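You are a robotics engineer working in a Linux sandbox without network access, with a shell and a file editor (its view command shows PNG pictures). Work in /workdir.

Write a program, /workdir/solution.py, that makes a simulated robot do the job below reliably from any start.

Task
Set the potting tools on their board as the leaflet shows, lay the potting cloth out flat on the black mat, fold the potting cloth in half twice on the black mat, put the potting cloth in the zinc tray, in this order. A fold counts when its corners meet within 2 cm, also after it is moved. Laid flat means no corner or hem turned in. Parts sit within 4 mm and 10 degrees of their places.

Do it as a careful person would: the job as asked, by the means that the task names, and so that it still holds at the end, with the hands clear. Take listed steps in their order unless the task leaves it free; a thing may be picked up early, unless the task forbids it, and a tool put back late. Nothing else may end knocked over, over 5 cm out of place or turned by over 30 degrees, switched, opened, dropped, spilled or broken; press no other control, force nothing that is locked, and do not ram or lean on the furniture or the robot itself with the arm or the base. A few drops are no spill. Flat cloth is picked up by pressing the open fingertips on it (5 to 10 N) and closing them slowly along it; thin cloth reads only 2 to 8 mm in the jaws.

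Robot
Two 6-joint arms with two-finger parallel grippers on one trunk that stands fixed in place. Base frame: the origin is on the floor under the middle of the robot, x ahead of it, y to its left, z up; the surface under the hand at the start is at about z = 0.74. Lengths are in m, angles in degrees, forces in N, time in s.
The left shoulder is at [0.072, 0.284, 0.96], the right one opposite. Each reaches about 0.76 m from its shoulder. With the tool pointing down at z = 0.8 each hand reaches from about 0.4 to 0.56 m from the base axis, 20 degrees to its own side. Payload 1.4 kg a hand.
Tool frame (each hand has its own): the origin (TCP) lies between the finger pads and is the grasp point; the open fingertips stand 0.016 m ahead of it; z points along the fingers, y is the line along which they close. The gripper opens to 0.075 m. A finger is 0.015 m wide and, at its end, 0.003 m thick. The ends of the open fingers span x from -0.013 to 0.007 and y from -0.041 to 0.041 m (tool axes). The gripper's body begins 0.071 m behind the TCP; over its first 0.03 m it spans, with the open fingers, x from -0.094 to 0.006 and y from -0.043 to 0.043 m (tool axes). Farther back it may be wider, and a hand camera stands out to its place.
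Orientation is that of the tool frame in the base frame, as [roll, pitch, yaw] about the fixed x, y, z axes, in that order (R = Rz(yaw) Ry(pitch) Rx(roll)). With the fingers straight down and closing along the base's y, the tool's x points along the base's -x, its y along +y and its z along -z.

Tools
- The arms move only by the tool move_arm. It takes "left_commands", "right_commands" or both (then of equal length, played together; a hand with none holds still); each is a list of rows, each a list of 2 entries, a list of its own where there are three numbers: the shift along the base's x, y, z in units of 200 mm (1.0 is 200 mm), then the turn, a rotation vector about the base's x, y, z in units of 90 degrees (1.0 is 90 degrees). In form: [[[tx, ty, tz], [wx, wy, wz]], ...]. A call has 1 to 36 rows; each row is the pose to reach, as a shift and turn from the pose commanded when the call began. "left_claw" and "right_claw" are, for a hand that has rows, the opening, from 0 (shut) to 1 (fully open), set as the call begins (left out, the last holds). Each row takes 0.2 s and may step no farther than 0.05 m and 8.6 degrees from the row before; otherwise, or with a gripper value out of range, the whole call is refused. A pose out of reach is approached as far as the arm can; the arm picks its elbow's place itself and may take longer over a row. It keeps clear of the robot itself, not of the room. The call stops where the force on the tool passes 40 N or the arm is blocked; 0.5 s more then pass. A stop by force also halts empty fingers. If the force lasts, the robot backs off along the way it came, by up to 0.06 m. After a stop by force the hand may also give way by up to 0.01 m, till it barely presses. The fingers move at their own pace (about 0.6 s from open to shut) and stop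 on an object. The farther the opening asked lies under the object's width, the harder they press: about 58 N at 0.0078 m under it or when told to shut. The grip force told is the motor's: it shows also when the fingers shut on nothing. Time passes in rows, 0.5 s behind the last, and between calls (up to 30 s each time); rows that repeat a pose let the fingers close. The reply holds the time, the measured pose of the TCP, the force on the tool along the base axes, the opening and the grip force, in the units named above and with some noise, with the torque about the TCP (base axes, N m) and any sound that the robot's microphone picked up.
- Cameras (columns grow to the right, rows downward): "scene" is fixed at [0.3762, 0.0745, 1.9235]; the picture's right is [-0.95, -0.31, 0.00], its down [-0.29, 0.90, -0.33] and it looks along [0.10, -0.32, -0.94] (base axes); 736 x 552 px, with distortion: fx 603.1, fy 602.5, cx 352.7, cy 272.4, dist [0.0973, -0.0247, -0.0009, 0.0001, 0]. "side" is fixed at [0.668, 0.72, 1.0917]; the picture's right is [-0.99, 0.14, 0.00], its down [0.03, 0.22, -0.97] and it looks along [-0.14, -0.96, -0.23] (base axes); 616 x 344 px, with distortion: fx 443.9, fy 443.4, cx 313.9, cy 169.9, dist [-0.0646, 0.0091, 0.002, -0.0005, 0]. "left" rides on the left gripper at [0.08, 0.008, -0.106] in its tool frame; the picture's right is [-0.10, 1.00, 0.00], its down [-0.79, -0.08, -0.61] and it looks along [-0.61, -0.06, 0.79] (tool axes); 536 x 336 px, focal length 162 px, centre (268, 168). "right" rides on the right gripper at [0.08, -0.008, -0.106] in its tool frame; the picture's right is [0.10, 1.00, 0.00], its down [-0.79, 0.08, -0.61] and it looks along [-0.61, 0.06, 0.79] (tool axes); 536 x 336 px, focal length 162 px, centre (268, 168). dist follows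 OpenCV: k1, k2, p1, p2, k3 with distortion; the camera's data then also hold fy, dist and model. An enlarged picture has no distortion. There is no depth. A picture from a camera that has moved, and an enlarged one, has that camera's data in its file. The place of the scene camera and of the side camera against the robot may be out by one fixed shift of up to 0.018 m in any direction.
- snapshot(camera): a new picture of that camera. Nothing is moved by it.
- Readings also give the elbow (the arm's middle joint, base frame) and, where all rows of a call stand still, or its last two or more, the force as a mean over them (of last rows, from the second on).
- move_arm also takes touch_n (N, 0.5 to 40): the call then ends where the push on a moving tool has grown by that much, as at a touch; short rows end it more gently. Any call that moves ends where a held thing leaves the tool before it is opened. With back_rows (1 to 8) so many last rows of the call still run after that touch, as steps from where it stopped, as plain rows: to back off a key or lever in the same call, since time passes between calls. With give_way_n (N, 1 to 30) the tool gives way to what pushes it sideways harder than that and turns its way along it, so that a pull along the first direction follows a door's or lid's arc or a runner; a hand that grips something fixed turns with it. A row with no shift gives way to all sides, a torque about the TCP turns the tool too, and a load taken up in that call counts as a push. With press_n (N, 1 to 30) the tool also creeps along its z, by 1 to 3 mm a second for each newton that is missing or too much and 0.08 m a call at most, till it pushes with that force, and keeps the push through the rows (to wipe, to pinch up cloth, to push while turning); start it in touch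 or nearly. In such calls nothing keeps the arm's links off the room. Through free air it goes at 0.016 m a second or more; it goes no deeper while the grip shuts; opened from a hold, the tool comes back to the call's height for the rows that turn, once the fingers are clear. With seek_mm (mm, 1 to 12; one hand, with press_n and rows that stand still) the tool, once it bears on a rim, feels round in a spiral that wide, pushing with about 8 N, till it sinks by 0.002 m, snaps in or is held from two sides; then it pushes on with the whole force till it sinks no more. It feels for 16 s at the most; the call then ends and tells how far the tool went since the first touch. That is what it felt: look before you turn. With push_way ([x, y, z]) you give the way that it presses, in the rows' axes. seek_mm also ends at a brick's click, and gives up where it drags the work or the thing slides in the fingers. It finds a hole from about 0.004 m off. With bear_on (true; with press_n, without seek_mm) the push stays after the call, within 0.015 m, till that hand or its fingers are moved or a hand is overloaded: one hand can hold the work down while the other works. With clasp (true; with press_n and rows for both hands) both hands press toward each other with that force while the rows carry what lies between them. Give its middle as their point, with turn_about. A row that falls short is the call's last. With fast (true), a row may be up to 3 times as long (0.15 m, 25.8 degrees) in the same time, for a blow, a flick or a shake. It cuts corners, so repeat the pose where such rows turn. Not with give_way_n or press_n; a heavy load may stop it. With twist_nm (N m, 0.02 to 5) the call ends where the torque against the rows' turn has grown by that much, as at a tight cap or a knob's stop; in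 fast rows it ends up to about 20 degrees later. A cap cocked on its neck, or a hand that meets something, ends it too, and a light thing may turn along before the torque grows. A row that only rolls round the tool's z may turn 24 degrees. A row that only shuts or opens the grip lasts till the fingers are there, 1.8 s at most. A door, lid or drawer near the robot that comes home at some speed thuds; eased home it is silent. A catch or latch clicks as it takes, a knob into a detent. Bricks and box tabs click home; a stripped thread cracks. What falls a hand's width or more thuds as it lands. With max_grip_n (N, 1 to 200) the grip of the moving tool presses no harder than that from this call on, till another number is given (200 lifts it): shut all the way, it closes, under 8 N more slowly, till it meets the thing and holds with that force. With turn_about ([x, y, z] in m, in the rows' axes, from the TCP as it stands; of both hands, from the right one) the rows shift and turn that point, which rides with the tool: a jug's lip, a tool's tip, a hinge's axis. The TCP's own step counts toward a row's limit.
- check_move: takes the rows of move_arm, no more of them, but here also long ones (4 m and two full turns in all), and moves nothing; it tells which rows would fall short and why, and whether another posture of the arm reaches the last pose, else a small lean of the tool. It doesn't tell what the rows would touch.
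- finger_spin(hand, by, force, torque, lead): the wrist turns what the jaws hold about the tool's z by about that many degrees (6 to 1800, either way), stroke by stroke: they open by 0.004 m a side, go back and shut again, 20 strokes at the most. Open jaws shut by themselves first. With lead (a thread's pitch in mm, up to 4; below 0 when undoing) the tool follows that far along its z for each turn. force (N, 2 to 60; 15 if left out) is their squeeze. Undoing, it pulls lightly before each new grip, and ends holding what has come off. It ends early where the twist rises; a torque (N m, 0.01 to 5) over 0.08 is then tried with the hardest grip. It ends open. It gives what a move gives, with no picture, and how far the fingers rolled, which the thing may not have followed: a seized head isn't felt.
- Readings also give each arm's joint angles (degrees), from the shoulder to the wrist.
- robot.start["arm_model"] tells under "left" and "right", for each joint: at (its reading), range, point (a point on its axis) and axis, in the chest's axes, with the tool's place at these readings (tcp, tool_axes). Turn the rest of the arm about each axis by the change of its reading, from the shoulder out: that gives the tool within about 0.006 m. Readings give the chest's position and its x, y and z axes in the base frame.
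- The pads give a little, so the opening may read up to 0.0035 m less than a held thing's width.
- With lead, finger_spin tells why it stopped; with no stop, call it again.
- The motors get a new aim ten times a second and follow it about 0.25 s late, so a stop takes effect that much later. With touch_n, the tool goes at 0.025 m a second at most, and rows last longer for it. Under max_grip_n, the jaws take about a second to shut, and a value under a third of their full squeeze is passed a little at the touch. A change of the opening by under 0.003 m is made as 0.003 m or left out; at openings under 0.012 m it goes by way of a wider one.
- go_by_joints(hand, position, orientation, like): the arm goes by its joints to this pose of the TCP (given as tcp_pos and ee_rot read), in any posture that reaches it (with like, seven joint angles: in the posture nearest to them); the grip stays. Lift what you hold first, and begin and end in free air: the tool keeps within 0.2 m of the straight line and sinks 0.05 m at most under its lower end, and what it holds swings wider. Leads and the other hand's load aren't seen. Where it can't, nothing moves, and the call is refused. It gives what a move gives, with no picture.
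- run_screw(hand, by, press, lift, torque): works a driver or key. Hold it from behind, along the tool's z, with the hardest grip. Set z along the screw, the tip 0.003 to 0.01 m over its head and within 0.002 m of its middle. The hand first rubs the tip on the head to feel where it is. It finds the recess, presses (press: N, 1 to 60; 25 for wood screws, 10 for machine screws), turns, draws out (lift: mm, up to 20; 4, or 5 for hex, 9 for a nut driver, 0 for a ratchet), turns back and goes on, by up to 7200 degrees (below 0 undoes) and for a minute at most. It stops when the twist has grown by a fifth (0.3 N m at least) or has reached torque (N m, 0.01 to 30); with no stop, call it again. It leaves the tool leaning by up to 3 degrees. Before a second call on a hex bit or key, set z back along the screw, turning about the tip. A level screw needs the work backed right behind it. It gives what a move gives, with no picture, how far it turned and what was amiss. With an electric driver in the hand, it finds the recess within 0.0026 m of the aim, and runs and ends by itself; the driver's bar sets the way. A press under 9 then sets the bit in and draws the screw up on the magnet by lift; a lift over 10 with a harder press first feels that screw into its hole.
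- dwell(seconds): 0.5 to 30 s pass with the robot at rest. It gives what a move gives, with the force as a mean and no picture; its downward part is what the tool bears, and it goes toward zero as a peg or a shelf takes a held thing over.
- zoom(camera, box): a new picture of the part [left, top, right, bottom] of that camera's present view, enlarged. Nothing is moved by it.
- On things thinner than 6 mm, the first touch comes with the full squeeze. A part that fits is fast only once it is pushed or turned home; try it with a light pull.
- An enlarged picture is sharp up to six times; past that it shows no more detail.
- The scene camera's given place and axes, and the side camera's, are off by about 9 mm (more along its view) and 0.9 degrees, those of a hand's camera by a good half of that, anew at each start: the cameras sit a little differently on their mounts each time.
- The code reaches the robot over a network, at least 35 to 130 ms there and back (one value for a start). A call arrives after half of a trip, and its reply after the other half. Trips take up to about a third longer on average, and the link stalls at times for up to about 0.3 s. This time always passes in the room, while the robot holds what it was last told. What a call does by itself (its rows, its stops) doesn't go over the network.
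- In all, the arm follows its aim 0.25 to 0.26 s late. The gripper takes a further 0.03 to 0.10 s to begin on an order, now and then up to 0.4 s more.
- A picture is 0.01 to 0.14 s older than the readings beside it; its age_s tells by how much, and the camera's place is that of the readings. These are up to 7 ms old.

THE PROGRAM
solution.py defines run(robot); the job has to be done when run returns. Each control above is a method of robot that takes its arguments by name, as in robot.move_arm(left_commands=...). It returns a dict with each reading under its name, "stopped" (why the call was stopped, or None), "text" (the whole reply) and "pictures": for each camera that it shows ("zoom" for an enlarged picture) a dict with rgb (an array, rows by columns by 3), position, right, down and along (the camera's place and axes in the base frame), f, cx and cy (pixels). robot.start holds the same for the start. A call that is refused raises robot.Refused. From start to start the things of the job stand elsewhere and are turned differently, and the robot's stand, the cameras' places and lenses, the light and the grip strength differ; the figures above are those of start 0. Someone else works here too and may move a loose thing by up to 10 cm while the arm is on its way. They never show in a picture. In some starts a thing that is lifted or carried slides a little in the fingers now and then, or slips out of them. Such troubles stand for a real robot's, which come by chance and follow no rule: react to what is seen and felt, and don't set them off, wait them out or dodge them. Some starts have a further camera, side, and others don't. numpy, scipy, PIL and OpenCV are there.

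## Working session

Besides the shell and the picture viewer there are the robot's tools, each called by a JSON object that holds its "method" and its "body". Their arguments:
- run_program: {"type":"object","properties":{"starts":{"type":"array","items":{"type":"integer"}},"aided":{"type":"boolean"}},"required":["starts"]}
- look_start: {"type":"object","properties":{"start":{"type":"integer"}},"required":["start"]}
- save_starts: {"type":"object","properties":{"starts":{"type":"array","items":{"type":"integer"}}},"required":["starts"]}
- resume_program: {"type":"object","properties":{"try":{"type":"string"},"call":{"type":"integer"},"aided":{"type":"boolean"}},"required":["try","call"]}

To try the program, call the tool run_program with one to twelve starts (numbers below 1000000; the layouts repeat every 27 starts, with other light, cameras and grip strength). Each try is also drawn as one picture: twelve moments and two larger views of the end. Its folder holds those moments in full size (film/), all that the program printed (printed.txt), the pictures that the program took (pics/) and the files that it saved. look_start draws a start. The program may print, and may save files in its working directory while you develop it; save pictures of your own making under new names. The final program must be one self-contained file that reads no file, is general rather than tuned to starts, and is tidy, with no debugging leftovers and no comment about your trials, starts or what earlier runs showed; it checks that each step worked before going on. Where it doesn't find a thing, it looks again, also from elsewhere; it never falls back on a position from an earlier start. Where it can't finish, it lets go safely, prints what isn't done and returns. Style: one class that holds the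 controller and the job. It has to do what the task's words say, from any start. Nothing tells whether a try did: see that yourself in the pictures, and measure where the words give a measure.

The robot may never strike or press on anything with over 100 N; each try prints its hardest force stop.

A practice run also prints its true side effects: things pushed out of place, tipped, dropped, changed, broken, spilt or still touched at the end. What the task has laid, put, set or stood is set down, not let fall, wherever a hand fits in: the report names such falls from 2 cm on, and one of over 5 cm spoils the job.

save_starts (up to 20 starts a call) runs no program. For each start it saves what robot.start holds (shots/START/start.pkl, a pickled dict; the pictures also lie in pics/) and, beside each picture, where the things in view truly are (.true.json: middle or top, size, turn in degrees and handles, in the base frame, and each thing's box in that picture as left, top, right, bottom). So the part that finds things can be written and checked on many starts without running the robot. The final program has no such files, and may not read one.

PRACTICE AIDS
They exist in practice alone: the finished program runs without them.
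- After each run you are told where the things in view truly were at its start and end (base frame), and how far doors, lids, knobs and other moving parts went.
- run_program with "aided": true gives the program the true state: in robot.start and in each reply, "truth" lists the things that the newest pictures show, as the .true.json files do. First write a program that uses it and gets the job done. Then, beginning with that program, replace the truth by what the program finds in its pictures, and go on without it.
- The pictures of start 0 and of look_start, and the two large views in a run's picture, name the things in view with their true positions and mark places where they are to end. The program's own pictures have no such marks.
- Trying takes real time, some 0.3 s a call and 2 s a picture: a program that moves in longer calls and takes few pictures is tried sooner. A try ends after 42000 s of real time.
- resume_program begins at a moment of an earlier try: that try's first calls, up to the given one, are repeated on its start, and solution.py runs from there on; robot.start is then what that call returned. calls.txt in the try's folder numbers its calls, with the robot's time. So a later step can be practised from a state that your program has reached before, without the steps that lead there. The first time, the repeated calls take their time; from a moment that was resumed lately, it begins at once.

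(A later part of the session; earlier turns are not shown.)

```bash
cd /workdir && python3 sm.py runs/088_* 2>&1 | cut -c1-420; cat sm.py | head -30
```

```text
_start108 <items 839> R0:.21 R1:.23 R2:.49 S4[s137>s135] R7:.74 S3[s129>s78] R11:.85 S5[s121>s138] R17:.65 S2[s168>s84] R20:.81 S5[s121>s79] R26:.78 S4[s148>s82] R31:.68 R32:.58 S5[s103>s76] R38:.76 S2[s148>s73] R41:.82 S3[s120>s69] R45:.84 S5[s120>s75] R51:.75
_start109 
_start110 <items 873> R0:.18 R1:.37 R2:.56 R3:.58 R4:.64 S4[s80>s4] <flat 1276> <fold1 1323> <strip 1407> <fold2 1477>
_start111 <items 715> R0:.19 R1:.58 R2:.65 S5[s64>m3] <flat 994> <fold1 1042> <strip 1149> <fold2 1213>
_start112 <items 819> R0:.19 R1:.24 R2:.48 S9[s53>m4] <flat 1169> <fold1 1220> <strip 1455> <strip 1782> <strip 1980> R57:.44 R58:.48 R59:.27 R60:.52
_start113 <items 848> R0:.20 R1:.58 R2:.65 S3[s41>m5] <flat 1113> <fold1 1162> <strip 1246> <fold2 1320>
_start115 <items 1409> R0:.19 R1:.65 R2:.60 S8[s65>n6] <flat 1772> <fold1 1820> <strip 1902> <fold2 1971>
_start117 <items 813> R0:.19 R1:.31 R2:.26 R3:.45 R4:.76 S6[s119>m4] <flat 1311> <fold1 1357> <strip 1437> <strip 1570> <fold2 1632>
_start118 <items 649> R0:.19 R1:.32 R2:.44 R3:.45 R4:.51 R5:.46 R6:.39 R7:.68 R8:.54 R9:.52 R10:.41 R11:.41 R12:.51 R13:.48 R14:.30 R15:.47 R16:.31 R17:.28 R18:.59 S6[s81>d7] <flat 1927> <fold1 1975> <strip 2048> <fold2 2120>
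_start119 <items 1218> R0:.18 S1[s56>s56] R2:.89 S1[s57>s57] R4:.91 S3[s74>m4] <flat 1468> <fold1 1519> <strip 1632> <fold2 1698>
_start120 <items 840> R0:.18 R1:.39 R2:.62 S4[s58>s4] <flat 1124> <fold1 1168> <strip 1253> <fold2 1315> R59:.23 R60:.23 R61:.23 R62:.23 R63:.23 R64:.23 R65:.23 R66:.23
_start122 <items 1120> R0:.19 R1:.23 R2:.21 R3:.27 R4:.57 S1[s56>s56] R6:.82 S8[s134>n24] R15:.97 R16:.73 S5[s76>s6] <flat 1929> <fold1 1978> <strip 2104> <fold2 2170>
import sys,re,glob
for d in sys.argv[1:]:
    o=[];run=[]
    def flush():
        if run: o.append('S%d[%s>%s]'%(len(run),run[0],run[-1]));run.clear()
    for l in open(d+'/dev.txt'):
        if l.startswith('SMOOTH'):
            m=re.match(r'SMOOTH (\d+)_smooth share (\S+) flaw (\d+) astray (\d+) (\[.*?\]) (\[.*?\]) (\[.*?\]) (\[.*?\])',l);v=[max(map(abs,eval(m[k]))) for k in (5,6,7)]+[.7*max(eval(m[8]))]
            run.append('%s%s'%('mnsd'[v.index(max(v))],m[3]))
        elif l.startswith('ROUND'):
            flush();m=re.match(r'ROUND (\d+)_round share (\S+) (.*?) open',l);o.append('R%d:%s'%(int(m[1]),m[2].lstrip('0')))
        elif l.startswith('CHECKPOINT'): flush();o.append('<%s %s>'%(l.split()[1],l.split()[-1].split('.')[0]))
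    flush();print(d[-9:],' '.join(o))
```

```bash
cd /workdir && cp -r src tmp/src_c29a && cat > e29.py <<'EOF'
from ed import *
# tray guard
sub('src/m_room.py','''    def drag_tray(self, by):
        """Takes the tray by the rim that faces the mat, lifts that over the mat's edge and draws the tray by a shift."""''','''    def drag_tray(self, by, wary=True):
        """Takes the tray by the rim that faces the mat, lifts that over the mat's edge and draws the tray by a shift.

        When wary, the hand leaves off if the tray, half hidden by the arm, seems to have been moved."""''')
sub('src/m_room.py','''            if norm((find_tray(self.picture("scene"), self.tray)[0] - self.tray)[:2, 3]) < 0.02:''','''            if not wary or norm((find_tray(self.picture("scene"), self.tray)[0] - self.tray)[:2, 3]) < 0.02:''')
sub('src/m_room.py','''        F = self.table_frame()
        for _ in range(3):
            wanted =''','''        F = self.table_frame()
        for attempt in range(4):
            wanted =''')
sub('src/m_room.py','''+ norm(by) + 20 * self.off_table(shifted(self.tray, by), TRAY_HALF)))''','''+ norm(by) + 20 * self.off_table(shifted(self.tray, by), TRAY_HALF)), attempt % 2 == 0)''')
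sub('src/m_room.py','''        for _ in range(4):
            if norm(self.strayed("tray")) > STRAY - 0.012:
                self.drag_tray(self.strayed("tray"))''','''        for attempt in range(6):
            if norm(self.strayed("tray")) > STRAY - 0.012:
                self.drag_tray(self.strayed("tray"), attempt % 2 == 0)''')
sub('src/m_room.py','''            self.drag_tray(0.03 * unit(way))''','''            self.drag_tray(0.03 * unit(way), False)''')
# packet turn
sub('src/q_fold.py','''            creases = [direction(heading(way) + swing) for way in packet.creases]''','''            creases = [direction(heading(way) + 0.6 * swing) for way in packet.creases]''')
# re-centred look
sub('src/p_cloth.py','''            if view is not None and view.share > 0.08:
                return view
        return None

    @functools''','''            if view is not None and view.share > 0.08:
                cut_off = view.mask[[3, -4]].any() or view.mask[:, [3, -4]].any()
                return cut_off and self.look_at_cloth(camera, view.middle) or view
        return None

    @functools''')
# seats
sub('src/g_arms.py','''        self.poses, self.first_seen, self.rolls, self.handled, self.seated, self.decoys = {}, {}, {}, set(), set(), []
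''','''        self.poses, self.first_seen, self.rolls, self.decoys = {}, {}, {}, []
        self.handled, self.delivered, self.seated, self.inspected = set(), set(), set(), set()
''')
sub('src/k_items.py','''        self.handled.add(item.name)
        near =''','''        self.handled.add(item.name)
        self.delivered.discard(item.name)
        near =''')
sub('src/k_items.py','''        if final and self.sits_well(hand, item):
            self.seated.add(item.name)
        elif item.name in self.rolls and not final:
            self.rolls[item.name] = 0
        self.follow({hand: [self.hover_over(hand, T)]}, 0.03, still=0)
''','''        if final:
            self.delivered.add(item.name)
            self.check_seat(hand, item)
        elif item.name in self.rolls:
            self.rolls[item.name] = 0
        self.follow({hand: [self.hover_over(hand, T)]}, 0.03, still=0)

    def inspect_seat(self, item):
        """Looks from close by whether an item that the scene camera does not show in its seat is there."""
        seat, elsewhere = self.board @ item.seat, self.poses.pop(item.name, None)
        options = {h: self.best_tilts(h, item, seat, item.grasps, 90) for h in HANDS}
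        hand = min(HANDS, key=lambda h: options[h][0].min())
        T, self.poses[item.name] = (options[hand][1] @ item.grasps)[options[hand][0].argmin()], seat
        self.travel(hand, self.hover_over(hand, T), item.opening, still=0)
        self.follow({hand: [T @ STAND_OFF]}, 0.03, still=3)
        self.check_seat(hand, item)
        self.follow({hand: [self.hover_over(hand, T)]}, 0.03, still=0)
        log('   INSPECTED', item.name, item.name in self.seated)  # DEV
        if item.name in self.seated:
            self.inspected.add(item.name)
        elif elsewhere is None:
            del self.poses[item.name]
        else:
            self.poses[item.name] = elsewhere
''')
sub('src/k_items.py','''    def sits_well(self, hand, item):
        """Whether a hand's camera shows an item in its seat."""
        seat = self.look_at_seat(hand, item)
        if seat is None:
            return False
''','''    def check_seat(self, hand, item):
        """Counts an item as seated if a hand's camera shows it in its seat."""
        seat = self.look_at_seat(hand, item)
        if seat is None:
            return
''')
sub('src/k_items.py','''            return False
        self.check_roll(hand, item, fit.pose, cam)
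        return item.name not in self.rolls
''','''            return
        self.check_roll(hand, item, fit.pose, cam)
        if item.name not in self.rolls:
            self.seated.add(item.name)
''')
sub('src/k_items.py','''            self.review([item for item in KIT if tries[item.name] < 7])''','''            self.review([item for item in KIT if tries[item.name] < 7 and item.name not in self.inspected])''')
sub('src/k_items.py','''                return all(item.name in self.poses and norm((self.poses[item.name] - self.board @ item.seat)[:3, 3]) < 0.01 for item in KIT)''','''                return all(map(self.at_seat, KIT))''')
sub('src/k_items.py','''            if item.name not in self.poses and tries[item.name] % 3 == 0:
                self.look_around(item)
            self.bring_item(item)''','''            if item.name in self.delivered and not self.at_seat(item):
                self.inspect_seat(item)
            if item.name not in self.poses and tries[item.name] % 3 == 0:
                self.look_around(item)
            if item.name not in self.seated:
                self.bring_item(item)''')
sub('src/k_items.py','''    def set_tools(self):''','''    def at_seat(self, item):
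        return item.name in self.poses and norm((self.poses[item.name] - self.board @ item.seat)[:3, 3]) < 0.01

    def set_tools(self):''')
EOF
python3 e29.py && grep -n "sits_well" -r src exp | head; grep -n "white fork" runs/088_start109/dev.txt | cut -c1-170 | head -60
```

```text
12:   seek white fork 0.71 True err [-8 -4  0] 1 tilt 0
85:MOVE white fork right relay cost 5.9 lean -0 h 0.801 to [0.28 0.07] t 392 
91:MOVE white fork left seat cost 3.3 lean 16 h 0.829 to [0.43 0.51] t 425 
100:===== white fork True TRUE [ 0.5 -1.3  0.2] -0 tilt 0
104:   stay white fork 0.34 [-1.  2. -0.] -1 err [-4  0  0] -1 tilt 0
125:   stay white fork 0.29 [-5.  0. -0.] -1 err [-8 -2  0] -2 tilt 0
126:   seek white fork 0.29 True err [-8 -2  0] -2 tilt 0
127:   seek white fork 0.41 True err [-246   67  -14] 56 tilt 0
128:   seek white fork 0.51 True err [226  80 -14] 60 tilt 0
129:   seek white fork 0.51 True err [226  80 -14] 60 tilt 0
130:   seek white fork 0.51 True err [226  80 -14] 60 tilt 0
131:   seek white fork 0.51 True err [226  80 -14] 60 tilt 0
132:   seek white fork 0.51 True err [226  80 -14] 60 tilt 0
133:   seek white fork 0.51 True err [226  80 -14] 60 tilt 0
134:   seek white fork 0.51 True err [226  80 -14] 60 tilt 0
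135:   seek white fork 0.51 True err [226  80 -14] 60 tilt 0
136:   seek white fork 0.51 True err [226  80 -14] 60 tilt 0
137:MOVE white fork None t 547 
138:===== white fork False TRUE [ 0.5 -1.3  0.2] -0 tilt 0
143:   stay white fork 0.47 [ 0. -0. -0.] 0 err [226  80 -14] 61 tilt 0
144:   seek white fork 0.47 True err [226  80 -14] 61 tilt 0
145:   seek white fork 0.51 True err [226  81 -14] 60 tilt 0
146:   seek white fork 0.51 True err [226  81 -14] 60 tilt 0
147:   seek white fork 0.51 True err [226  81 -14] 60 tilt 0
148:   seek white fork 0.51 True err [226  81 -14] 60 tilt 0
149:   seek white fork 0.51 True err [226  81 -14] 60 tilt 0
150:   seek white fork 0.51 True err [226  81 -14] 60 tilt 0
151:   seek white fork 0.51 True err [226  81 -14] 60 tilt 0
152:   seek white fork 0.51 True err [226  81 -14] 60 tilt 0
153:   seek white fork 0.51 True err [226  81 -14] 60 tilt 0
154:   seek white fork 0.51 True err [226  81 -14] 60 tilt 0
155:MOVE white fork None t 547 
156:===== white fork False TRUE [ 0.5 -1.3  0.2] -0 tilt 0
160:   stay white fork 0.49 [ 0. -0. -0.] 0 err [226  80 -14] 60 tilt 0
161:   seek white fork 0.49 True err [341 179 -14] -4 tilt 0
162:   seek white fork 0.49 True err [341 179 -14] -4 tilt 0
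163:   seek white fork 0.50 True err [339 178 -14] -4 tilt 0
164:   seek white fork 0.50 True err [339 178 -14] -4 tilt 0
165:   seek white fork 0.50 True err [339 178 -14] -4 tilt 0
166:   seek white fork 0.50 True err [339 178 -14] -4 tilt 0
167:   seek white fork 0.50 True err [339 178 -14] -4 tilt 0
168:   seek white fork 0.50 True err [339 178 -14] -4 tilt 0
169:   seek white fork 0.50 True err [339 178 -14] -4 tilt 0
170:   seek white fork 0.50 True err [339 178 -14] -4 tilt 0
171:   seek white fork 0.50 True err [339 178 -14] -4 tilt 0
172:MOVE white fork None t 547 
173:===== white fork False TRUE [ 0.5 -1.3  0.2] -0 tilt 0
178:   stay white fork 0.48 [ 0. -0. -0.] 0 err [339 178 -14] -4 tilt 0
179:   seek white fork 0.48 True err [339 178 -14] -4 tilt 0
180:   seek white fork 0.48 True err [339 178 -14] -4 tilt 0
181:   seek white fork 0.49 True err [226  80 -14] 61 tilt 0
182:   seek white fork 0.49 True err [226  80 -14] 61 tilt 0
183:   seek white fork 0.49 True err [226  80 -14] 61 tilt 0
184:   seek white fork 0.49 True err [226  80 -14] 61 tilt 0
185:   seek white fork 0.49 True err [226  80 -14] 61 tilt 0
186:   seek white fork 0.49 True err [226  80 -14] 61 tilt 0
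187:   seek white fork 0.49 True err [226  80 -14] 61 tilt 0
188:   seek white fork 0.49 True err [226  80 -14] 61 tilt 0
189:   seek white fork 0.49 True err [226  80 -14] 61 tilt 0
190:MOVE white fork None t 547 
```

```bash
cd /workdir && head -8 runs/088_start112/dev.txt | cut -c1-250; grep "look right\|moved right" runs/088_start112/dev.txt | cut -c1-140 | head -20; awk '/CHECKPOINT flat/{f=1} f' runs/088_start112/dev.txt | grep "fold:\|shift\|pinch\|again\|rises\|hems" | cut -c1-170; sed -n 150,291p src/g_arms.py | grep -v "# DEV"
```

```text
survey 0.88
calib 3.0
   board share 0.99 [ 0. -0.]
   seek squeeze bottle 0.70 True err [25  7 -1] 1 tilt 0
   seek air blower 0.74 True err [24  6  1] 1 tilt 0
   seek twine spool 0.94 True err [25 10  0] 1 tilt 0
   seek powder tub 0.77 True err [24  9  0] 1 tilt 0
   seek purple dibber 0.68 True err [22 10 -1] 1 tilt 0
   look right 1.04 0.96 [-2.3 -3.3 -2.8] err [22  3 -2] 1 tilt 0
   look right 0.82 0.76 [-6.6 -0.5 -0.2] err [18  7 -1] 1 tilt 0
   look right 0.80 0.73 [-7.8  0.6  0.3] err [17 10  0] 1 tilt 0
   look right 0.91 0.93 [-4.3 -1.5 -2.2] err [20  7 -2] 1 tilt 0
   look right 0.76 0.82 [-14.    5.    0.7] err [ 9 11  0] 2 tilt 0
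   look right 0.75 0.77 [3.  1.1 0.1] err [12 12  0] 2 tilt 0
   look right 0.91 0.89 [-14.9   4.3   0.4] err [ 7 13  0] 3 tilt 0
   look right 0.91 0.91 [ 4.2 -0.3  0. ] err [12 13  0] 2 tilt 0
   look right 0.67 0.66 [-1.8  1.2 -1.1] err [21  8 -2] 1 tilt 0
   look right 0.91 0.81 [-11.8   6.4   0.1] err [ 9 17  0] 2 tilt 0
   look right 0.90 0.80 [3.7 0.4 0.6] err [13 18  0] 2 tilt 0
   look right 0.82 0.84 [-2.4 -1.3 -1.1] err [20  5 -2] 2 tilt 0
   moved right scene [1. 4.] hem 0.0 worth 0.5 cost 1.3
   moved right scene [18. 16.] hem 1.0 worth 2.0 cost 0.1
   moved right scene [-3.  2.] hem 1.0 worth 2.0 cost 0.5
   moved right scene [-4.  8.] hem 0.1 worth 0.9 cost 121.5
   moved right right [-18.  12.] hem 0.4 worth 1.0 cost 121.5
   moved right scene [-0.  7.] hem 0.0 worth 0.4 cost 0.0
   moved right scene [59. 96.] hem 0.0 worth -0.9 cost 1.5
   moved right right [-3.  3.] hem 0.0 worth 0.3 cost 0.1
   rises [-2. -1.  1. -2.] [1, 1, 1, 1] [0.35 0.73 0.73 0.35]
   fold: grip 90 mid [0.456 0.095] way -179 [0.2 0.6 7.1] tilt [29, 22, 23] [29, 22, 23] open None {}
   shift left [-2.9  3.4] 0.95 known 0.64
   shift right [-17.9   9.6] 0.97 known 0.84
   pinch left lean 0 0.0024 [[-1, 0, 0], [-2, 0, -1], [-1, 0, -1]]
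   pinch right lean 20 0.0024 [[0, 0, 6], [0, -1, 5], [5, -1, 7]]
   hems moved [-19.  22.  18. -44.] [0.0024, 0.0024]
   fold: grip 73 mid [0.47  0.053] way 163 [1.6 2.2 6.7] tilt [61, 54, 34] [46, 46, 34] open ['left'] {'01': [-4, -1, 1], '23': [2, -21, 2]}
   shift left [-3.6  1.6] 0.98 known 0.65
   shift right [ 1.1 10.9] 0.86 known 0.84
   pinch right lean 32 0.002 [[3, 1, 5], [4, 2, 3], [3, 6, 3]]
   hems moved [ 19.   6.  -2. -18.] [0.0024, 0.002]
   fold: grip 85 mid [0.456 0.011] way 175 [1.6 2.1 7.2] tilt [61, 61, 41] [46, 46, 34] open ['left'] {'01': [7, -1, 2], '23': [22, -29, 0]}
   shift left [-1.9  1.6] 0.94 known 0.66
   shift right [-22.4   2.6] 0.88 known 0.84
   fold: grip 81 mid [0.456 0.025] way 171 [0.9 1.4 6.6] tilt [61, 61, 41] [46, 46, 34] open ['left'] {'01': [6, 0, 2], '23': [21, -32, 0]}
   shift left [-2.4  1.9] 0.94 known 0.66
   shift right [-0.6 -2.4] 0.94 known 0.84
   pinch right lean 40 0.0032 [[0, 1, 2], [-1, -1, 1], [-4, 2, 1]]
   hems moved [ 13.  18. -18. -19.] [0.0136, 0.0032]
   pinch left lean 0 0.0024 [[0, 0, 3], [-1, 0, 1], [-3, 1, 2]]
   pinch right lean 28 0.0024 [[1, 0, 7], [0, -1, 5], [4, 0, 6]]
   pinch left lean 4 0.0024 [[0, 0, 2], [-1, 0, 0], [-1, 0, 1]]
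   pinch left lean 16 0.0032 [[1, 0, 4], [1, 1, 2], [-3, 0, 3]]
   pinch right lean 0 0.012 [[-1, 0, 3], [-1, -1, 1], [-6, -4, 1]]
   pinch right lean 0 0.0024 [[0, 1, 3], [0, 0, 2], [-3, -3, 1]]
   pinch left lean 4 0.0024 [[0, 0, 2], [-1, 0, 0], [1, 0, 0]]
   pinch right lean 12 0.0 [[-1, 1, 5], [-1, 1, 4], [3, 8, 4]]
   pinch right lean 16 0.0024 [[0, 0, 3], [0, -1, 2], [1, 3, 2]]
            cam.angles, cam.sense = solve_arm(name, cam.T @ inverse(MOUNT[name]))[0], self.sense[name].copy()
            cam.T = true_pose(name, self.errors[name], cam.angles, cam.sense) @ true_mount(name, self.errors[name])
        elif self.scene_pose is not None:
            cam.T = self.scene_pose
        gain = self.gains[name]
        return cover(develop(cam, np.ones(3) if gain is None else gain), self.robot_mask(cam, name))

    def pixels_of(self, name, points):
        """Where points would show in a camera's whole picture, and that picture's size."""
        if name in HANDS:
            return project(NS(T=self.where(name) @ true_mount(name, self.errors[name]), **HAND_LENS), points), 2 * HAND_LENS["c"] + 1
        return project(moved_camera(self.scene, self.scene_pose), points), np.array(self.scene.rgb.shape[1::-1])

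    def zoom_on(self, name, points):
        """An enlarged picture that holds these points."""
        pixels, size = self.pixels_of(name, np.reshape(points, (-1, 3)))
        return self.picture(name, [*np.clip(pixels.min(0), 0, size - 30), *np.clip(pixels.max(0), 30, size)])

    def lookouts(self):
        """Takes each hand in turn to places high over the table and yields it there, for a look from elsewhere."""
        for hand in HANDS:
            for q in self.calibration_poses(hand, 3):
                self.play({hand: self.way_to(hand, q)}, still=3, free=True)
                yield hand
            self.park()

    def robot_mask(self, cam, name):
        mask = np.zeros(cam.rgb.shape[:2], np.uint8)
        paint_hull(mask, cam, box_corners(*PLATFORM))
        for hand in HANDS:
            T = cam.T @ inverse(true_mount(hand, self.errors[hand])) if hand == name else self.where(hand)
            for block in hand_blocks(self.gap(hand)):
                paint_hull(mask, cam, apply(T, block))
            if hand != name:
                joints = np.vstack([SHOULDER[hand] - 0.08 * UP, arm_joints(hand, self.motor_angles(hand))])
                for a, b in zip(joints, joints[1:]):
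                    paint_hull(mask, cam, np.vstack([box_corners(a, 0.035), box_corners(b, 0.035)]))
        return cv2.dilate(mask, np.ones((5, 5), np.uint8))

    def survey(self):
        """Finds mat, board and tray in the scene camera and fits that camera's pose to them; tells whether it could."""
        cam = self.picture("scene")
        mat, board = find_mat(cam)[0], find_board(cam)[0]
        if mat is None or board is None:
            return False

        def views(v):
            c, b = moved_camera(cam, nudged(cam.T, v)), slid(board, v[9:])
            return [(c, slid(mat, v[6:9]), MAT_EDGES, None), (c, b, lambda: board_edges(c, b), None)]

        fit = fit_outlines(views, [0.015] * 3 + [0.012] * 3 + [0.02, 0.02, 0.05] * 2, (8, 5, 3, 2))
        self.scene_pose, self.mat, self.board = nudged(cam.T, fit.v), slid(mat, fit.v[6:9]), slid(board, fit.v[9:])
        self.tray = find_tray(moved_camera(cam, self.scene_pose))[0]
        return self.tray is not None and fit.share > 0.3

    def sight_landmarks(self, hand, cam, reaches):
        """Fits the pose of a hand's camera to the mat and the board."""
        T = true_pose(hand, self.errors[hand], cam.angles, cam.sense) @ true_mount(hand, self.errors[hand])

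        def views(v):
            c = moved_camera(cam, nudged(T, v))
            return [(c, self.mat, MAT_EDGES, None), (c, self.board, lambda: board_edges(c, self.board), None)]

        fit = fit_outlines(views, np.repeat([0.06, 0.02], 3), reaches)
        return NS(hand=hand, angles=cam.angles, sense=cam.sense, covariance=fit.covariance, from_mat=inverse(self.mat) @ nudged(T, fit.v))

    def calibration_poses(self, hand, count):
        """Well spread postures, high over the table, from which the hand camera sees the mat's edges."""
        rng = np.random.default_rng(0)
        rim = apply(self.mat, MAT_EDGES[0].points[::6])
        options = []
        for _ in range(1500):
            p = np.r_[self.mat[:2, 3] + rng.uniform(-0.42, 0.42, 2), rng.uniform(0.94, 1.02)]
            out = heading(p - SHOULDER[hand])
            T = pose(hand_axes(out + rng.uniform(-1.6, 1.6), rng.uniform(0, 0.7), out + rng.uniform(-1.2, 1.2)), p)
            q, slack = solve_arm(hand, T)
            if slack < 0.1 or p[0] < 0.27 or SIDE[hand] * p[1] < -0.2 or abs(out) > 1.3 or not self.clear_of_leaflet(p, 0.14):
                continue
            v = apply(inverse(T @ MOUNT[hand]), rim)
            n = v[:, :2] / np.maximum(v[:, 2:], 1e-3)
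            seen = (np.abs(n[:, 0]) < 1.6) & (np.abs(n[:, 1]) < 1.0) & ((n[:, 1] < -0.1) | (np.abs(n[:, 0]) > 0.8))
            options.append((seen.mean(), q))
        options = np.array([q for _, q in sorted(options, key=lambda o: -o[0])[:max(3 * count, len(options) // 2)]])
        chosen, scale = [options[0]], np.array([1.5, 1.5, 1.0, 1.0, 1.5, 0.6])
        while len(chosen) < count:
            chosen.append(options[np.min([np.linalg.norm((options - c) * scale, axis=1) for c in chosen], 0).argmax()])
        route = [min(chosen, key=lambda q: q[0])]
        while len(route) < count:
            route.append(min((q for q in chosen if not any(q is r for r in route)), key=lambda q: np.abs(q - route[-1]).max()))
        return route

    def clear_of_leaflet(self, p, margin):
        return True if self.board is None else (apply(inverse(self.table_frame()), p)[0] < 0.27 - margin + 0.05)

    def table_frame(self):
        """The mat's pose turned so that its x points from the robot toward the back of the table."""
        across = unit(self.board[:2, 3] - self.tray[:2, 3])
        yaw = heading(self.mat[:, 0])
        yaw += round(wrap(heading(across) - math.pi / 2 - yaw) / (math.pi / 2)) * math.pi / 2
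        return flat_pose(*self.mat[:3, 3], yaw)

    def fit_arms(self, sightings, tips):
        """Fits both arms' errors and the place of the surveyed table to the hand cameras' poses and fingertip pixels."""
        size = len(ERROR_SPREAD)
        spread = np.r_[ERROR_SPREAD, ERROR_SPREAD, 0.025, 0.025, 0.02]
        noise = np.diag([0.004 ** 2] * 3 + [0.001 ** 2] * 3)
        whiten = [np.linalg.inv(np.linalg.cholesky(s.covariance + noise)) for s in sightings]

        def misses(w):
            errors, mat = dict(zip(HANDS, (w * spread)[:-3].reshape(2, size))), slid(self.mat, (w * spread)[-3:])
            mounts = {h: true_mount(h, errors[h]) for h in HANDS}
            out = [(project(NS(T=mounts[h], **HAND_LENS), TIP_CORNERS) - tips[h]).ravel() / 0.3 for h in HANDS]
            for s, W in zip(sightings, whiten):
                model = true_pose(s.hand, errors[s.hand], s.angles, s.sense) @ mounts[s.hand]
                out.append(W @ pose_change(mat @ s.from_mat, model)[::-1].ravel())
            return np.concatenate([w] + [miss / (1 + miss @ miss / 40) ** 0.35 for miss in out])

        start = np.r_[self.errors["left"], self.errors["right"], 0, 0, 0] / spread
        result = optimize.least_squares(misses, start, method="lm", xtol=1e-4, ftol=1e-4)
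        v = result.x * spread
        move = slid(self.mat, v[-3:]) @ inverse(self.mat)
        self.errors = dict(zip(HANDS, v[:-3].reshape(2, size)))
        self.scene_pose, self.mat, self.board, self.tray = (move @ T for T in (self.scene_pose, self.mat, self.board, self.tray))
        return np.linalg.norm(result.fun[len(spread) + 8:].reshape(-1, 6), axis=1)

    def calibrate(self):
        """Each hand looks at the table from several postures; that gives its arm's errors and the scene camera's."""
        views = {hand: [] for hand in HANDS}
        for hand in HANDS:
            for q in self.calibration_poses(hand, 9):
                self.play({hand: self.swing(hand, q)}, still=4, free=True)
                views[hand].append(self.picture(hand))
            self.park([hand])
            self.gains[hand] = np.median([g for g in (colour_gain(cam.rgb) for cam in views[hand]) if g is not None] or [np.ones(3)], 0)
            for cam in views[hand]:
                cover(develop(cam, self.gains[hand]), cam.covered)
        tips = {hand: fingertip_pixels(hand, views[hand]) for hand in HANDS}
        for reaches in ((30, 20, 12, 7, 4, 2), (8, 4, 2)):
            sightings = [self.sight_landmarks(hand, cam, reaches) for hand in HANDS for cam in views[hand]]
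            misses = self.fit_arms(sightings, tips)
```

```bash
cd /workdir && cat > t138.py <<'EOF'
import re,sys,glob,numpy as np
for d in sorted(glob.glob('runs/08[5-9]_*')+glob.glob('runs/09*')):
    L=open(d+'/dev.txt').read()
    def errs(p): return np.array([[float(x) for x in m.split()] for m in re.findall(p+r'[^\n]*?err \[([^\]]*)\]',L)])
    s=errs(r'seek');
    if not len(s): continue
    s=np.median(s[:9],0);o=[d[5:],re.findall(r'calib (\S+)',L),s[:2]]
    for h in('left','right'):
        e=errs('look '+h)
        if len(e): e=np.linalg.norm((e-s)[:,:2],axis=1);o.append('%s med %.0f 85%% %.0f'%(h,np.median(e),np.percentile(e,85)))
        sh=[np.linalg.norm([float(x) for x in m.split()]) for m in re.findall(r'shift '+h+r' \[([^\]]*)\]',L)];o.append(np.round(sh).astype(int).tolist())
    print(*o)
EOF
python3 t138.py; cat t75.py; sed -n 1,114p src/c_body.py | grep -n -A22 "^ERROR_SPREAD\|^def joint_errors" | head -60; ls runs/088_start112 | grep -v "^v_\|^p_" | head -20; ls runs/088_start112/pics | head -8
```

```text
085_start60 ['4.8'] [-4.  6.] left med 5 85% 11 [] []
085_start63 ['2.1'] [-1.  1.] left med 3 85% 8 [4, 4] right med 3 85% 6 [2, 2, 1]
085_start66 ['2.6'] [-9. -5.] left med 5 85% 25 [3, 3] right med 3 85% 4 [1, 2, 2]
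085_start79 ['1.8'] [ 0. -5.] left med 2 85% 4 [3, 3] right med 3 85% 5 [2, 1, 3]
086_start58 ['2.4'] [20.  7.] left med 5 85% 6 [] right med 3 85% 14 []
086_start62 ['2.5'] [6. 4.] left med 3 85% 4 [] right med 5 85% 5 []
086_start68 ['2.5'] [7. 1.] left med 3 85% 4 [3, 1] right med 4 85% 41 [2, 2, 5, 5]
086_start87 ['3.2'] [-3. 11.] left med 9 85% 18 [] []
087_start100 ['3.0'] [-2. -1.] left med 4 85% 40 [4, 3] right med 6 85% 10 [3, 3, 5, 5]
087_start106 ['1.3'] [10. 10.] left med 17 85% 19 [] right med 21 85% 22 []
087_start114 ['4.1'] [-1. 10.] left med 6 85% 14 [] right med 4 85% 4 []
087_start58 ['2.2'] [20.  7.] left med 5 85% 7 [4] right med 6 85% 12 [18]
087_start62 ['2.6'] [6. 3.] left med 4 85% 5 [] right med 5 85% 5 []
087_start81 ['2.7'] [-2. -2.] left med 5 85% 5 [] right med 4 85% 5 []
087_start94 ['3.1'] [ 0. -2.] left med 1 85% 3 [] right med 4 85% 6 []
087_start98 ['5.8'] [-8.  6.] left med 6 85% 8 [5, 14] right med 6 85% 9 [1, 2, 4]
088_start108 ['2.1'] [-5. -3.] left med 7 85% 8 [] right med 6 85% 9 []
088_start109 ['3.1'] [-5. -2.] left med 1 85% 3 [] right med 3 85% 3 []
088_start110 ['3.0'] [-4.  2.] left med 2 85% 3 [3, 4] right med 3 85% 4 [1, 4, 10]
088_start111 ['2.7'] [-1. -6.] left med 3 85% 6 [4, 2] right med 2 85% 3 [2, 1, 2]
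088_start112 ['3.0'] [23.  9.] left med 6 85% 7 [4, 4, 2, 3] right med 9 85% 15 [20, 11, 23, 2]
088_start113 ['3.3'] [11.  3.] left med 8 85% 9 [3, 2] right med 4 85% 8 [1, 6, 11]
088_start115 ['2.7'] [-1.  4.] left med 5 85% 9 [6, 3] right med 4 85% 5 [2, 6, 5]
088_start117 ['2.0'] [-1.  2.] left med 2 85% 3 [4, 4, 5] right med 2 85% 5 [2, 1, 2, 5]
088_start118 ['3.0'] [1. 2.] left med 4 85% 5 [4, 3] right med 6 85% 7 [3, 2, 7]
088_start119 ['6.3'] [-22.   1.] left med 3 85% 8 [4, 4] right med 6 85% 11 [3, 6, 7]
088_start120 ['1.8'] [-5. -1.] left med 2 85% 4 [1, 2] right med 3 85% 5 [1, 3, 1]
088_start122 ['2.9'] [8. 2.] left med 5 85% 5 [3, 3] right med 3 85% 4 [2, 1, 5, 5, 5]
exec(open('vl.py').read())
import glob,json,os
def pic(f):
    d=json.load(open(f[:-4]+'.json'));d['rgb']=np.array(Image.open(f).convert('RGB'));return d
class Replay(PottingJob):
    def __init__(s,run):
        fs=sorted(glob.glob(run+'/pics/*.png'),key=lambda f:int(os.path.basename(f).split('_')[0]))
        s.q={n:[f for f in fs if f.endswith(n+'.png')] for n in ('scene','left','right')}
        s.cur={h:PARKED for h in HANDS}
        st=dict(pictures={n:pic(q.pop(0)) for n,q in s.q.items()},left_finger_gap=.075,right_finger_gap=.075)
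        PottingJob.__init__(s,NS(start=st,snapshot=lambda camera:dict(pictures={camera:pic(s.q[camera].pop(0))})))
    def motor_angles(s,h): return s.cur[h]
    def play(s,paths,**k):
        for h,p in paths.items():
            d=p[-1]-s.cur[h];s.sense[h]=np.where(np.abs(d)>.003,np.sign(d),s.sense[h]);s.cur[h]=p[-1]
    def sight_landmarks(s,h,cam,r):
        o=PottingJob.sight_landmarks(s,h,cam,r);o.cam=cam;return o
    def fit_arms(s,si,tips):
        m=PottingJob.fit_arms(s,si,tips);s.si=si;s.m=m;s.tips=tips;return m
if __name__=='__main__':
  np.set_printoptions(precision=1,suppress=True,linewidth=220)
  def log(*a): pass
  for r in sys.argv[1:]:
    j=Replay(r);j.survey();j.calibrate();print(r[5:],j.m,'tip',np.abs(j.tip_miss).max().round(1))
    for h in HANDS: e=j.errors[h];print('  ',np.degrees(e[:6]),np.degrees(e[6:12]),np.degrees(e[12:16]),e[16:19]*1e3,np.degrees(e[19:22]),e[22:]*1e3)
25:ERROR_SPREAD = np.concatenate([np.radians([2.0] * 6), np.radians([0.1, 0.1, 0.1, 0.25, 0.25, 0.4]),
26-                               np.radians([2.0, 2.0, 5.0, 4.0]), [0.012, 0.012, 0.008], np.radians([0.6] * 3), [0.004] * 3])
27-FRICTION_BAND = np.radians([0.38, 1.35, 0.85, 0.65, 0.64, 0.58])
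28-
29-
30:def joint_errors(errors, q, sense):
31-    """True less read joint angles; sense is the way each joint last moved."""
32-    pitch = q[..., 1] + q[..., 2] + q[..., 3]
33-    hand = 0.14 * np.sin(pitch)
34-    fore = hand + FOREARM * np.sin(q[..., 1] + q[..., 2] - FOREARM_SET)
35-    zero = np.zeros_like(hand)
36-    levers = np.stack([zero, fore + UPPER_ARM * np.sin(q[..., 1]) - 0.35, fore - 0.25, hand, 0.07 * np.cos(q[..., 4]), zero], -1)
37-    return errors[:6] + errors[6:12] * sense + np.r_[0, errors[12:16], 0] * levers
38-
39-
40-def true_pose(hand, errors, q, sense):
41-    return shifted(tool_pose(hand, q + joint_errors(errors, q, sense)), errors[16:19])
42-
43-
44-def true_mount(hand, errors):
45-    return nudged(MOUNT[hand], errors[19:25])
46-
47-
48-# The corners of the open fingertips that a hand's camera sees farthest out.
49-TIP_CORNERS = np.array([[0.0062, s * (FULL_GAP / 2 + 0.0015), TIP - 0.0006] for s in (-1, 1)])
50-
51-
52-def fingertip_pixels(hand, pictures):
calls.txt
ck_1053.pkl
ck_1163.pkl
ck_521.pkl
ck_713.pkl
ck_747.pkl
ck_874.pkl
dev.txt
f_000.png
film
film.png
pics
printed.txt
solution.py
000_left.json
000_left.png
000_right.json
000_right.png
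000_scene.json
000_scene.png
000_side.json
000_side.png
```

```bash
cd /workdir && time python3 t75.py runs/088_start112 runs/087_start58 runs/088_start119 runs/087_start98 runs/088_start117 2>&1 | cut -c1-230; grep -n "lean\|shift" runs/087_start58/dev.txt | tail -8 | cut -c1-160
```

```text
088_start112 [2.2 1.5 1.6 1.6 1.5 1.6 0.8 1.9 1.8 3.  2.4 1.8 1.4 2.3 1.2 2.4 1.6 1.6] tip 0.3
   [-0.8  0.1 -0.5 -1.5  1.3  0.8] [-0.  -0.  -0.  -0.1 -0.1 -0.1] [ 0.1 -0.3 -1.  -2.6] [ 3.8  0.2 -1. ] [-0.6 -0.3 -0. ] [ 4.7 -1.   0.7]
   [ 0.5  0.1 -1.2 -4.7 -0.7  0.1] [-0.1  0.1 -0.  -0.1 -0.1 -0.1] [0.8 0.  3.1 1.3] [-4.2 -0.3 -3.5] [-0.2  0.4 -0.5] [ 5.3  4.3 -4.1]
087_start58 [1.8 1.5 1.4 1.2 1.7 1.  0.7 2.2 1.5 2.1 2.1 1.7 1.2 2.2 0.9 2.  1.8 1.7] tip 0.2
   [-0.6  0.   0.  -2.   1.3  1. ] [-0.   0.   0.  -0.1 -0.1 -0.2] [ 0.2 -0.2 -1.8 -4. ] [ 4.2 -0.3  0.9] [ 0.2 -0.3  0.5] [-1.1 -1.8  8.9]
   [ 0.5 -0.3 -0.9 -4.6 -0.7 -0.1] [-0.1  0.1 -0.1 -0.1 -0.  -0.2] [ 1.1 -0.1  1.1  0.8] [-4.8 -0.2 -4.5] [-0.4 -0.5  0.3] [1.  4.5 7.7]
088_start119 [1.4 1.4 2.1 1.5 1.7 2.3 2.  1.3 3.  1.7 2.7 1.5 1.8 6.3 1.  0.6 0.8 0.7] tip 0.2
   [ 0.6 -0.3  0.9  3.2  3.   0.6] [-0.   0.  -0.   0.   0.1  0. ] [ 1.1 -0.2  1.   0.4] [-5.5 -1.3 -1.1] [0.2 0.7 0. ] [ 9.   2.4 -6. ]
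   [-0.4  0.6  0.5  6.5 -1.1 -0.8] [ 0.  -0.  -0.1 -0.1 -0.1 -0. ] [ 3.1  0.6  6.  -3. ] [ 5.4  1.5 -1.3] [ 0.3 -0.1 -0. ] [ 5.4 -0.9  0.1]
087_start98 [1.7 1.3 2.1 5.8 1.8 0.9 1.7 1.6 0.6 1.8 3.4 2.6 1.2 2.9 1.8 0.9 1.  2.1] tip 0.1
   [-0.4  0.4 -0.6  6.2  0.6  0.4] [-0.  -0.1 -0.  -0.  -0.1 -0.2] [2.1 0.8 5.8 3.1] [ 6.4  0.2 -6.8] [0.  0.  0.5] [-1.2  3.3  1. ]
   [ 0.3  0.2 -0.2  1.4 -1.3 -2.8] [-0.1  0.   0.1  0.  -0.1 -0.1] [ 3.   1.3  3.3 -0.9] [-5.9 -0.6  1.1] [0.  0.  0.2] [ 2.6 -0.7 -2.9]
088_start117 [1.9 0.7 1.7 1.2 1.5 1.3 1.2 1.1 1.5 1.7 0.9 1.5 2.  2.  1.3 1.5 1.  1.8] tip 0.2
   [-0.5 -0.7  1.7  0.5  0.2  1.7] [-0.   0.   0.   0.  -0.1 -0.1] [1.9 0.4 1.7 0.3] [2.6 0.3 3.3] [-0.5 -0.   0.1] [ 5.6  0.3 -4.2]
   [ 0.4 -0.4 -0.6  0.6 -0.1 -3.7] [-0.1  0.  -0.  -0.  -0.  -0.1] [ 1.4 -0.2  1.9  0.9] [-2.1  0.2 -4. ] [0.2 0.3 0.1] [ 1.7 -2.5  7.6]
375:   pinch right lean 8 0.0023 [[0, 1, 5], [0, 0, 3], [2, 2, 3]]
438:   pinch left lean 12 0.0023 [[-4, 0, 3], [-4, 0, 1], [-4, -1, 2]]
441:   pinch right lean 0 0.0113 [[0, 0, 2], [0, 0, 1], [0, -1, 1]]
444:   pinch right lean 0 0.0035 [[-1, 0, 2], [0, -1, 1], [-2, 1, 1]]
453:   pinch left lean 0 0.0027 [[-2, -1, 1], [-2, 0, 0], [-5, 0, 0]]
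456:   pinch right lean 0 0.002 [[-2, 0, 4], [-2, -1, 2], [-4, -4, 2]]
465:   pinch left lean 0 0.0027 [[-1, 0, 0], [-2, -1, -1], [-3, 0, -1]]
468:   pinch right lean 0 0.0027 [[0, 0, 1], [-2, 0, -2], [-2, 0, -2]]
real	0m27.736s
user	0m25.161s
sys	0m1.392s
```

```bash
cd /workdir && cat vl.py; cat >> src/e_cloth_vision.py <<'EOF'


def top_shortfall(view, corners, k):
    """How far the uppermost layer of folded cloth ends short of a corner of the outline, as its stripes show, along each side."""
    u, v = (unit(corners[k - i] - corners[k]) for i in (1, 3))
    ticks = 0.028 + np.linspace(0, 2 * STRIPE_PERIOD, 60, endpoint=False)
    red = np.minimum(plan_sample(view, view.red, corners[k] + ticks[:, None, None] * u + ticks[:, None] * v), 0.25)
    phases = np.angle(np.array([red.mean(1), red.mean(0)]) @ np.exp(2j * math.pi * ticks / STRIPE_PERIOD))
    return (phases / (2 * math.pi) * STRIPE_PERIOD + 0.008) % STRIPE_PERIOD - 0.008
EOF
cat > t139.py <<'EOF'
exec(open('vl.py').read())
import glob,re
for d in sorted(glob.glob('runs/08[5-9]_*')+glob.glob('runs/09*')):
    L=open(d+'/dev.txt').read().split('\n');o=[]
    S=[l for l in L if l.startswith('STRIP')]
    for l in (S[:1]+S[-1:] if '112' not in d and '117' not in d else S[::4]+S[-1:]):
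        v=vload(d+'/v_%s.pkl'%l.split()[1]);f=math.radians(int(re.search(r'facing (\S+)',l)[1]));s=oblong(v,direction(f))
        print(d[5:],'S',*[np.round(top_shortfall(v,s.corners,k)*1e3).astype(int) for k in (2,3)],l[l.index('{'):])
EOF
python3 t139.py | cut -c1-120
```

```text
# montage of new-format v_ files: vv.py cols size files...
exec(open('dev.py').read())
import sys,pickle
from PIL import Image
def vload(f):
    d=pickle.load(open(f,'rb'));rgb=cv2.imdecode(d['rgb'],1);n=rgb.shape[0]
    unk=np.unpackbits(d['unk'])[:n*n].reshape(n,n)>0
    V=cloth_view(d['origin'],d['tones'].astype(np.float32),unk,d['origin']+n*PLAN_STEP/2)
    if V is None: V=NS(origin=d['origin'],share=0)
    V.rgb=rgb;V.d=d;V.tones=d['tones'].astype(np.float32);V.off=d['mat'][:2,3]-np.array(d['tmat']['top'][:2]) if d['tmat'] else np.zeros(2)
    V.C=np.array(d['truth']['own_corners']) if d['truth'] else None
    return V
def job(ck):
    d=pickle.load(open(ck,'rb'));j=PottingJob.__new__(PottingJob);vars(j).update(d);j.reading={}
    for h in HANDS:
        T=tool_pose(h,PARKED);j.reading.update({h+'_tcp_pos':T[:3,3].tolist(),h+'_ee_rot':Rotation.from_matrix(T[:3,:3]).as_euler('xyz',degrees=True).tolist(),h+'_finger_gap':.06})
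    return j
def log(*a): print(*a)
085_start63 S [1 0] [7 2] {'03': [1, -2, 2], '12': [1, 0, 1]}
085_start63 S [1 1] [7 2] {'03': [1, -1, 2], '12': [1, 2, 2]}
085_start66 S [7 0] [7 7] {'03': [-3, 1, -2], '12': [2, -2, -1]}
085_start66 S [7 1] [7 7] {'03': [-1, -1, -2], '12': [2, 0, -1]}
085_start79 S [1 2] [7 1] {'03': [-1, 1, 2], '12': [3, 0, 2]}
085_start79 S [2 2] [7 2] {'03': [-2, 0, 1], '12': [1, 3, 2]}
086_start68 S [0 0] [10  0] {'01': [-2, -9, 5], '23': [1, 2, -6]}
086_start68 S [0 1] [10  1] {'01': [9, -4, 5], '23': [-2, 1, -5]}
087_start100 S [7 1] [7 8] {'03': [-5, -3, -2], '12': [2, -3, -2]}
087_start100 S [7 1] [6 7] {'03': [2, -4, -2], '12': [3, 1, -2]}
087_start58 S [1 1] [7 1] {'03': [1, -4, 13], '12': [5, -1, 1]}
087_start58 S [1 1] [33  2] {'03': [1, -3, 13], '12': [1, 3, 2]}
087_start98 S [0 6] [1 1] {'01': [4, -1, 2], '23': [-24, -20, 0]}
087_start98 S [1 7] [0 1] {'01': [1, 4, 2], '23': [11, -28, 0]}
088_start110 S [7 2] [7 7] {'03': [-1, 0, -3], '12': [-2, -6, -1]}
088_start110 S [7 1] [6 7] {'03': [1, 0, -3], '12': [2, -6, -1]}
088_start111 S [1 1] [7 0] {'01': [1, -2, 0], '23': [-17, 9, 4]}
088_start111 S [0 2] [7 1] {'01': [2, -3, 2], '23': [1, -9, -1]}
088_start112 S [1 2] [7 1] {'01': [1, 2, 2], '23': [-19, -2, 2]}
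088_start112 S [1 4] [6 1] {'01': [-2, 2, 2], '23': [-11, -20, 2]}
088_start112 S [1 4] [-8  9] {'01': [-3, 2, 2], '23': [-3, -21, 2]}
088_start112 S [-1 16] [4 2] {'01': [9, -2, 1], '23': [16, -31, 0]}
088_start112 S [-1 15] [11  0] {'01': [8, -1, 2], '23': [23, -29, 0]}
088_start112 S [-1 14] [11  0] {'01': [7, -1, 2], '23': [21, -31, 0]}
088_start112 S [-1 15] [10  0] {'01': [7, -1, 2], '23': [22, -29, 0]}
088_start112 S [-1 15] [33  1] {'01': [6, 0, 3], '23': [21, -31, 0]}
088_start112 S [-1 14] [8 0] {'01': [6, 0, 2], '23': [21, -32, 0]}
088_start113 S [7 3] [7 8] {'01': [0, -6, -1], '23': [2, 5, 1]}
088_start113 S [8 3] [7 8] {'01': [5, -3, 0], '23': [2, 9, 0]}
088_start115 S [7 1] [8 7] {'03': [-4, 0, -2], '12': [0, -2, -2]}
088_start115 S [7 0] [7 8] {'03': [-1, -3, -2], '12': [0, -1, -1]}
088_start117 S [1 9] [1 2] {'03': [-4, 6, 3], '12': [2, 3, 2]}
088_start117 S [ 5 16] [8 3] {'03': [-11, 16, 5], '12': [14, -2, 1]}
088_start117 S [ 1 14] [6 1] {'03': [-13, 5, 6], '12': [10, 0, 1]}
088_start118 S [8 3] [7 7] {'01': [1, -4, -2], '23': [2, 6, 1]}
088_start118 S [7 1] [6 7] {'01': [4, -3, -2], '23': [-5, 3, 2]}
088_start119 S [8 0] [7 7] {'03': [-3, -2, -2], '12': [-2, -1, -1]}
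088_start119 S [7 0] [7 7] {'03': [2, 0, -2], '12': [0, -7, -1]}
088_start120 S [7 1] [6 7] {'01': [-3, 0, -1], '23': [-3, 0, 2]}
088_start120 S [7 0] [5 7] {'01': [0, -1, -2], '23': [-1, -2, 2]}
088_start122 S [1 6] [0 1] {'03': [1, 3, 2], '12': [0, 0, 5]}
088_start122 S [1 7] [0 0] {'03': [2, 7, 1], '12': [0, -1, 4]}
```

```bash
cd /workdir && cat > t140.py <<'EOF'
exec(open('vl.py').read())
import glob,re
for d in sorted(glob.glob('runs/08[5-9]_*')+glob.glob('runs/09*')):
    if sys.argv[1:] and not d[5:].startswith(tuple(sys.argv[1:])): continue
    L=open(d+'/dev.txt').read().split('\n');o=[]
    P=[l for l in L if l.startswith('PACKET') and 'MAX' in l];T=[l for l in L if l.startswith('TRAYED') and 'MAX' in l]
    for l in P[:1]+P[-1:]+T[-1:]:
        v=vload(d+'/v_%s.pkl'%l.split()[1]);c=hem_corners(v);k=np.linalg.norm(c-v.C[:,:2].mean(0)-v.off,axis=1).argmin()
        s=top_shortfall(v,c,k)*1e3;sides=[norm(c[k]-c[k-i])*1e3 for i in (1,3)]
        o.append('%s %3d %3d |%3d %3d|%3d M%s'%(l[0],*sides,*s,norm(np.maximum(s-4,0)),re.search(r'MAX (\d+)',l)[1]))
    if o: print('%-13s'%d[5:],*o,sep='   ')
EOF
python3 t140.py
```

```text
085_start63     P 192 202 |  1   9|  5 M16   P 192 201 |  0  10|  6 M22   T 193 195 |  2  14| 10 M24
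085_start66     P 195 198 |  7   3|  3 M13   P 194 199 |  7   4|  3 M13   T 188 195 |  8   3|  4 M11
085_start79     P 193 198 |  1   8|  4 M11   P 191 200 |  0   8|  4 M12   T 192 196 |  7  23| 20 M23
086_start68     P 191 197 |  0   5|  1 M13   P 192 200 |  0   6|  2 M14   T 192 197 |  1   5|  1 M13
087_start100    P 194 197 |  8   5|  4 M15   P 193 199 |  8   5|  5 M15   T 194 195 | 11   5|  7 M13
087_start98     P 194 197 |  1  10|  6 M16   P 192 196 |  0  11|  7 M16   T 191 197 |  1  10|  6 M14
088_start110    P 193 194 |  7   1|  3 M11   P 192 192 |  6   2|  2 M11   T 190 195 |  8   2|  4 M9
088_start111    P 190 201 |  1  10|  6 M17   P 194 202 |  1  10|  6 M19   T 196 203 |  1   9|  5 M17
088_start113    P 193 200 |  9   5|  5 M10   P 194 200 |  8   8|  6 M12   T 188 195 |  7   7|  4 M11
088_start115    P 193 196 |  7   3|  3 M12   P 193 196 |  7   5|  3 M11   T 187 193 |  7   4|  3 M9
088_start117    P 192 212 |  4  23| 19 M35   P 194 219 |  4  32| 28 M38   T 197 216 |  4  30| 26 M36
088_start118    P 197 195 |  6   4|  2 M11   P 192 197 |  5   4|  1 M12   T 187 197 |  7   6|  4 M11
088_start119    P 197 193 |  7   3|  3 M12   P 194 196 |  5   3|  1 M13   T 189 196 |  9   4|  5 M10
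088_start120    P 196 196 |  8   3|  4 M12   P 196 197 |  8   3|  4 M12
088_start122    P 192 199 |  1  11|  7 M14   P 192 198 |  0  10|  6 M14   T 193 196 |  3  12|  8 M15
```

```bash
cd /workdir && awk '/ROUND 059/{f=1} f' runs/088_start120/dev.txt | grep -v "board share\|tray moved\|corner dist" | cut -c1-170 | head -24; python3 vv.py 3 400 runs/088_start120/v_028_tray.pkl runs/088_start120/v_059_round.pkl runs/088_start120/v_066_round.pkl
```

```text
ROUND 059_round share 0.23 {'left': '0.4'} open 0.46 tshort [61, 371, 60, 371] z [8, 6, 3, 4] t 1922 n 1287
   moved left scene [-3.  0.] hem 0.3 worth 0.3 cost 0.2
   pinch left lean 16 0.0 [[2, -1, 3], [-1, -2, -25], [-1, 1, -35]]
   moved left scene [56.  3.] hem 0.0 worth -0.6 cost 0.6
   moved left left [1. 8.] hem 0.0 worth 0.0 cost 0.3
   pinch left lean 20 0.0 [[0, 1, 2], [-8, -10, -38], [-5, -9, -42]]
   moved left scene [54. -5.] hem 0.0 worth -0.4 cost 0.5
   moved left left [-1. -0.] hem 0.0 worth 0.0 cost 0.2
   pinch left lean 20 0.0 [[1, 1, 1], [-8, -15, -39], [-7, -14, -46]]
ROUND 060_round share 0.23 {'left': '0.3'} open 0.46 tshort [61, 371, 60, 371] z [8, 6, 3, 4] t 1979 n 1335
   moved left scene [-3. -0.] hem 0.3 worth 0.3 cost 0.2
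   pinch left lean 16 0.0 [[-2, -5, -6], [-3, -4, -19], [0, -2, -28]]
   moved left scene [48.  1.] hem 0.0 worth -1.2 cost 2.0
   moved left left [-2. 11.] hem 0.0 worth 0.0 cost 0.3
   pinch left lean 20 0.0 [[-1, -1, 1], [-10, -13, -40], [-8, -12, -44]]
   moved left scene [ 45. -10.] hem 0.0 worth -1.3 cost 1.5
   moved left left [ 3. -2.] hem 0.0 worth 0.0 cost 0.2
   pinch left lean 20 0.0 [[1, 2, 3], [-10, -16, -42], [-9, -16, -45]]
ROUND 061_round share 0.23 {'left': '0.3'} open 0.46 tshort [61, 371, 60, 371] z [8, 6, 3, 4] t 2035 n 1383
   moved left scene [-3. -1.] hem 0.3 worth 0.3 cost 0.2
   pinch left lean 16 0.0 [[-3, -4, -5], [-8, -3, -21], [-10, -1, -31]]
   moved left scene [43.  1.] hem 0.0 worth -1.2 cost 1.8
   pinch left lean 24 0.0 [[-2, -4, 2], [-3, -4, -1], [14, -14, 0]]
   moved left scene [13. -2.] hem 0.0 worth -0.9 cost 0.4
```

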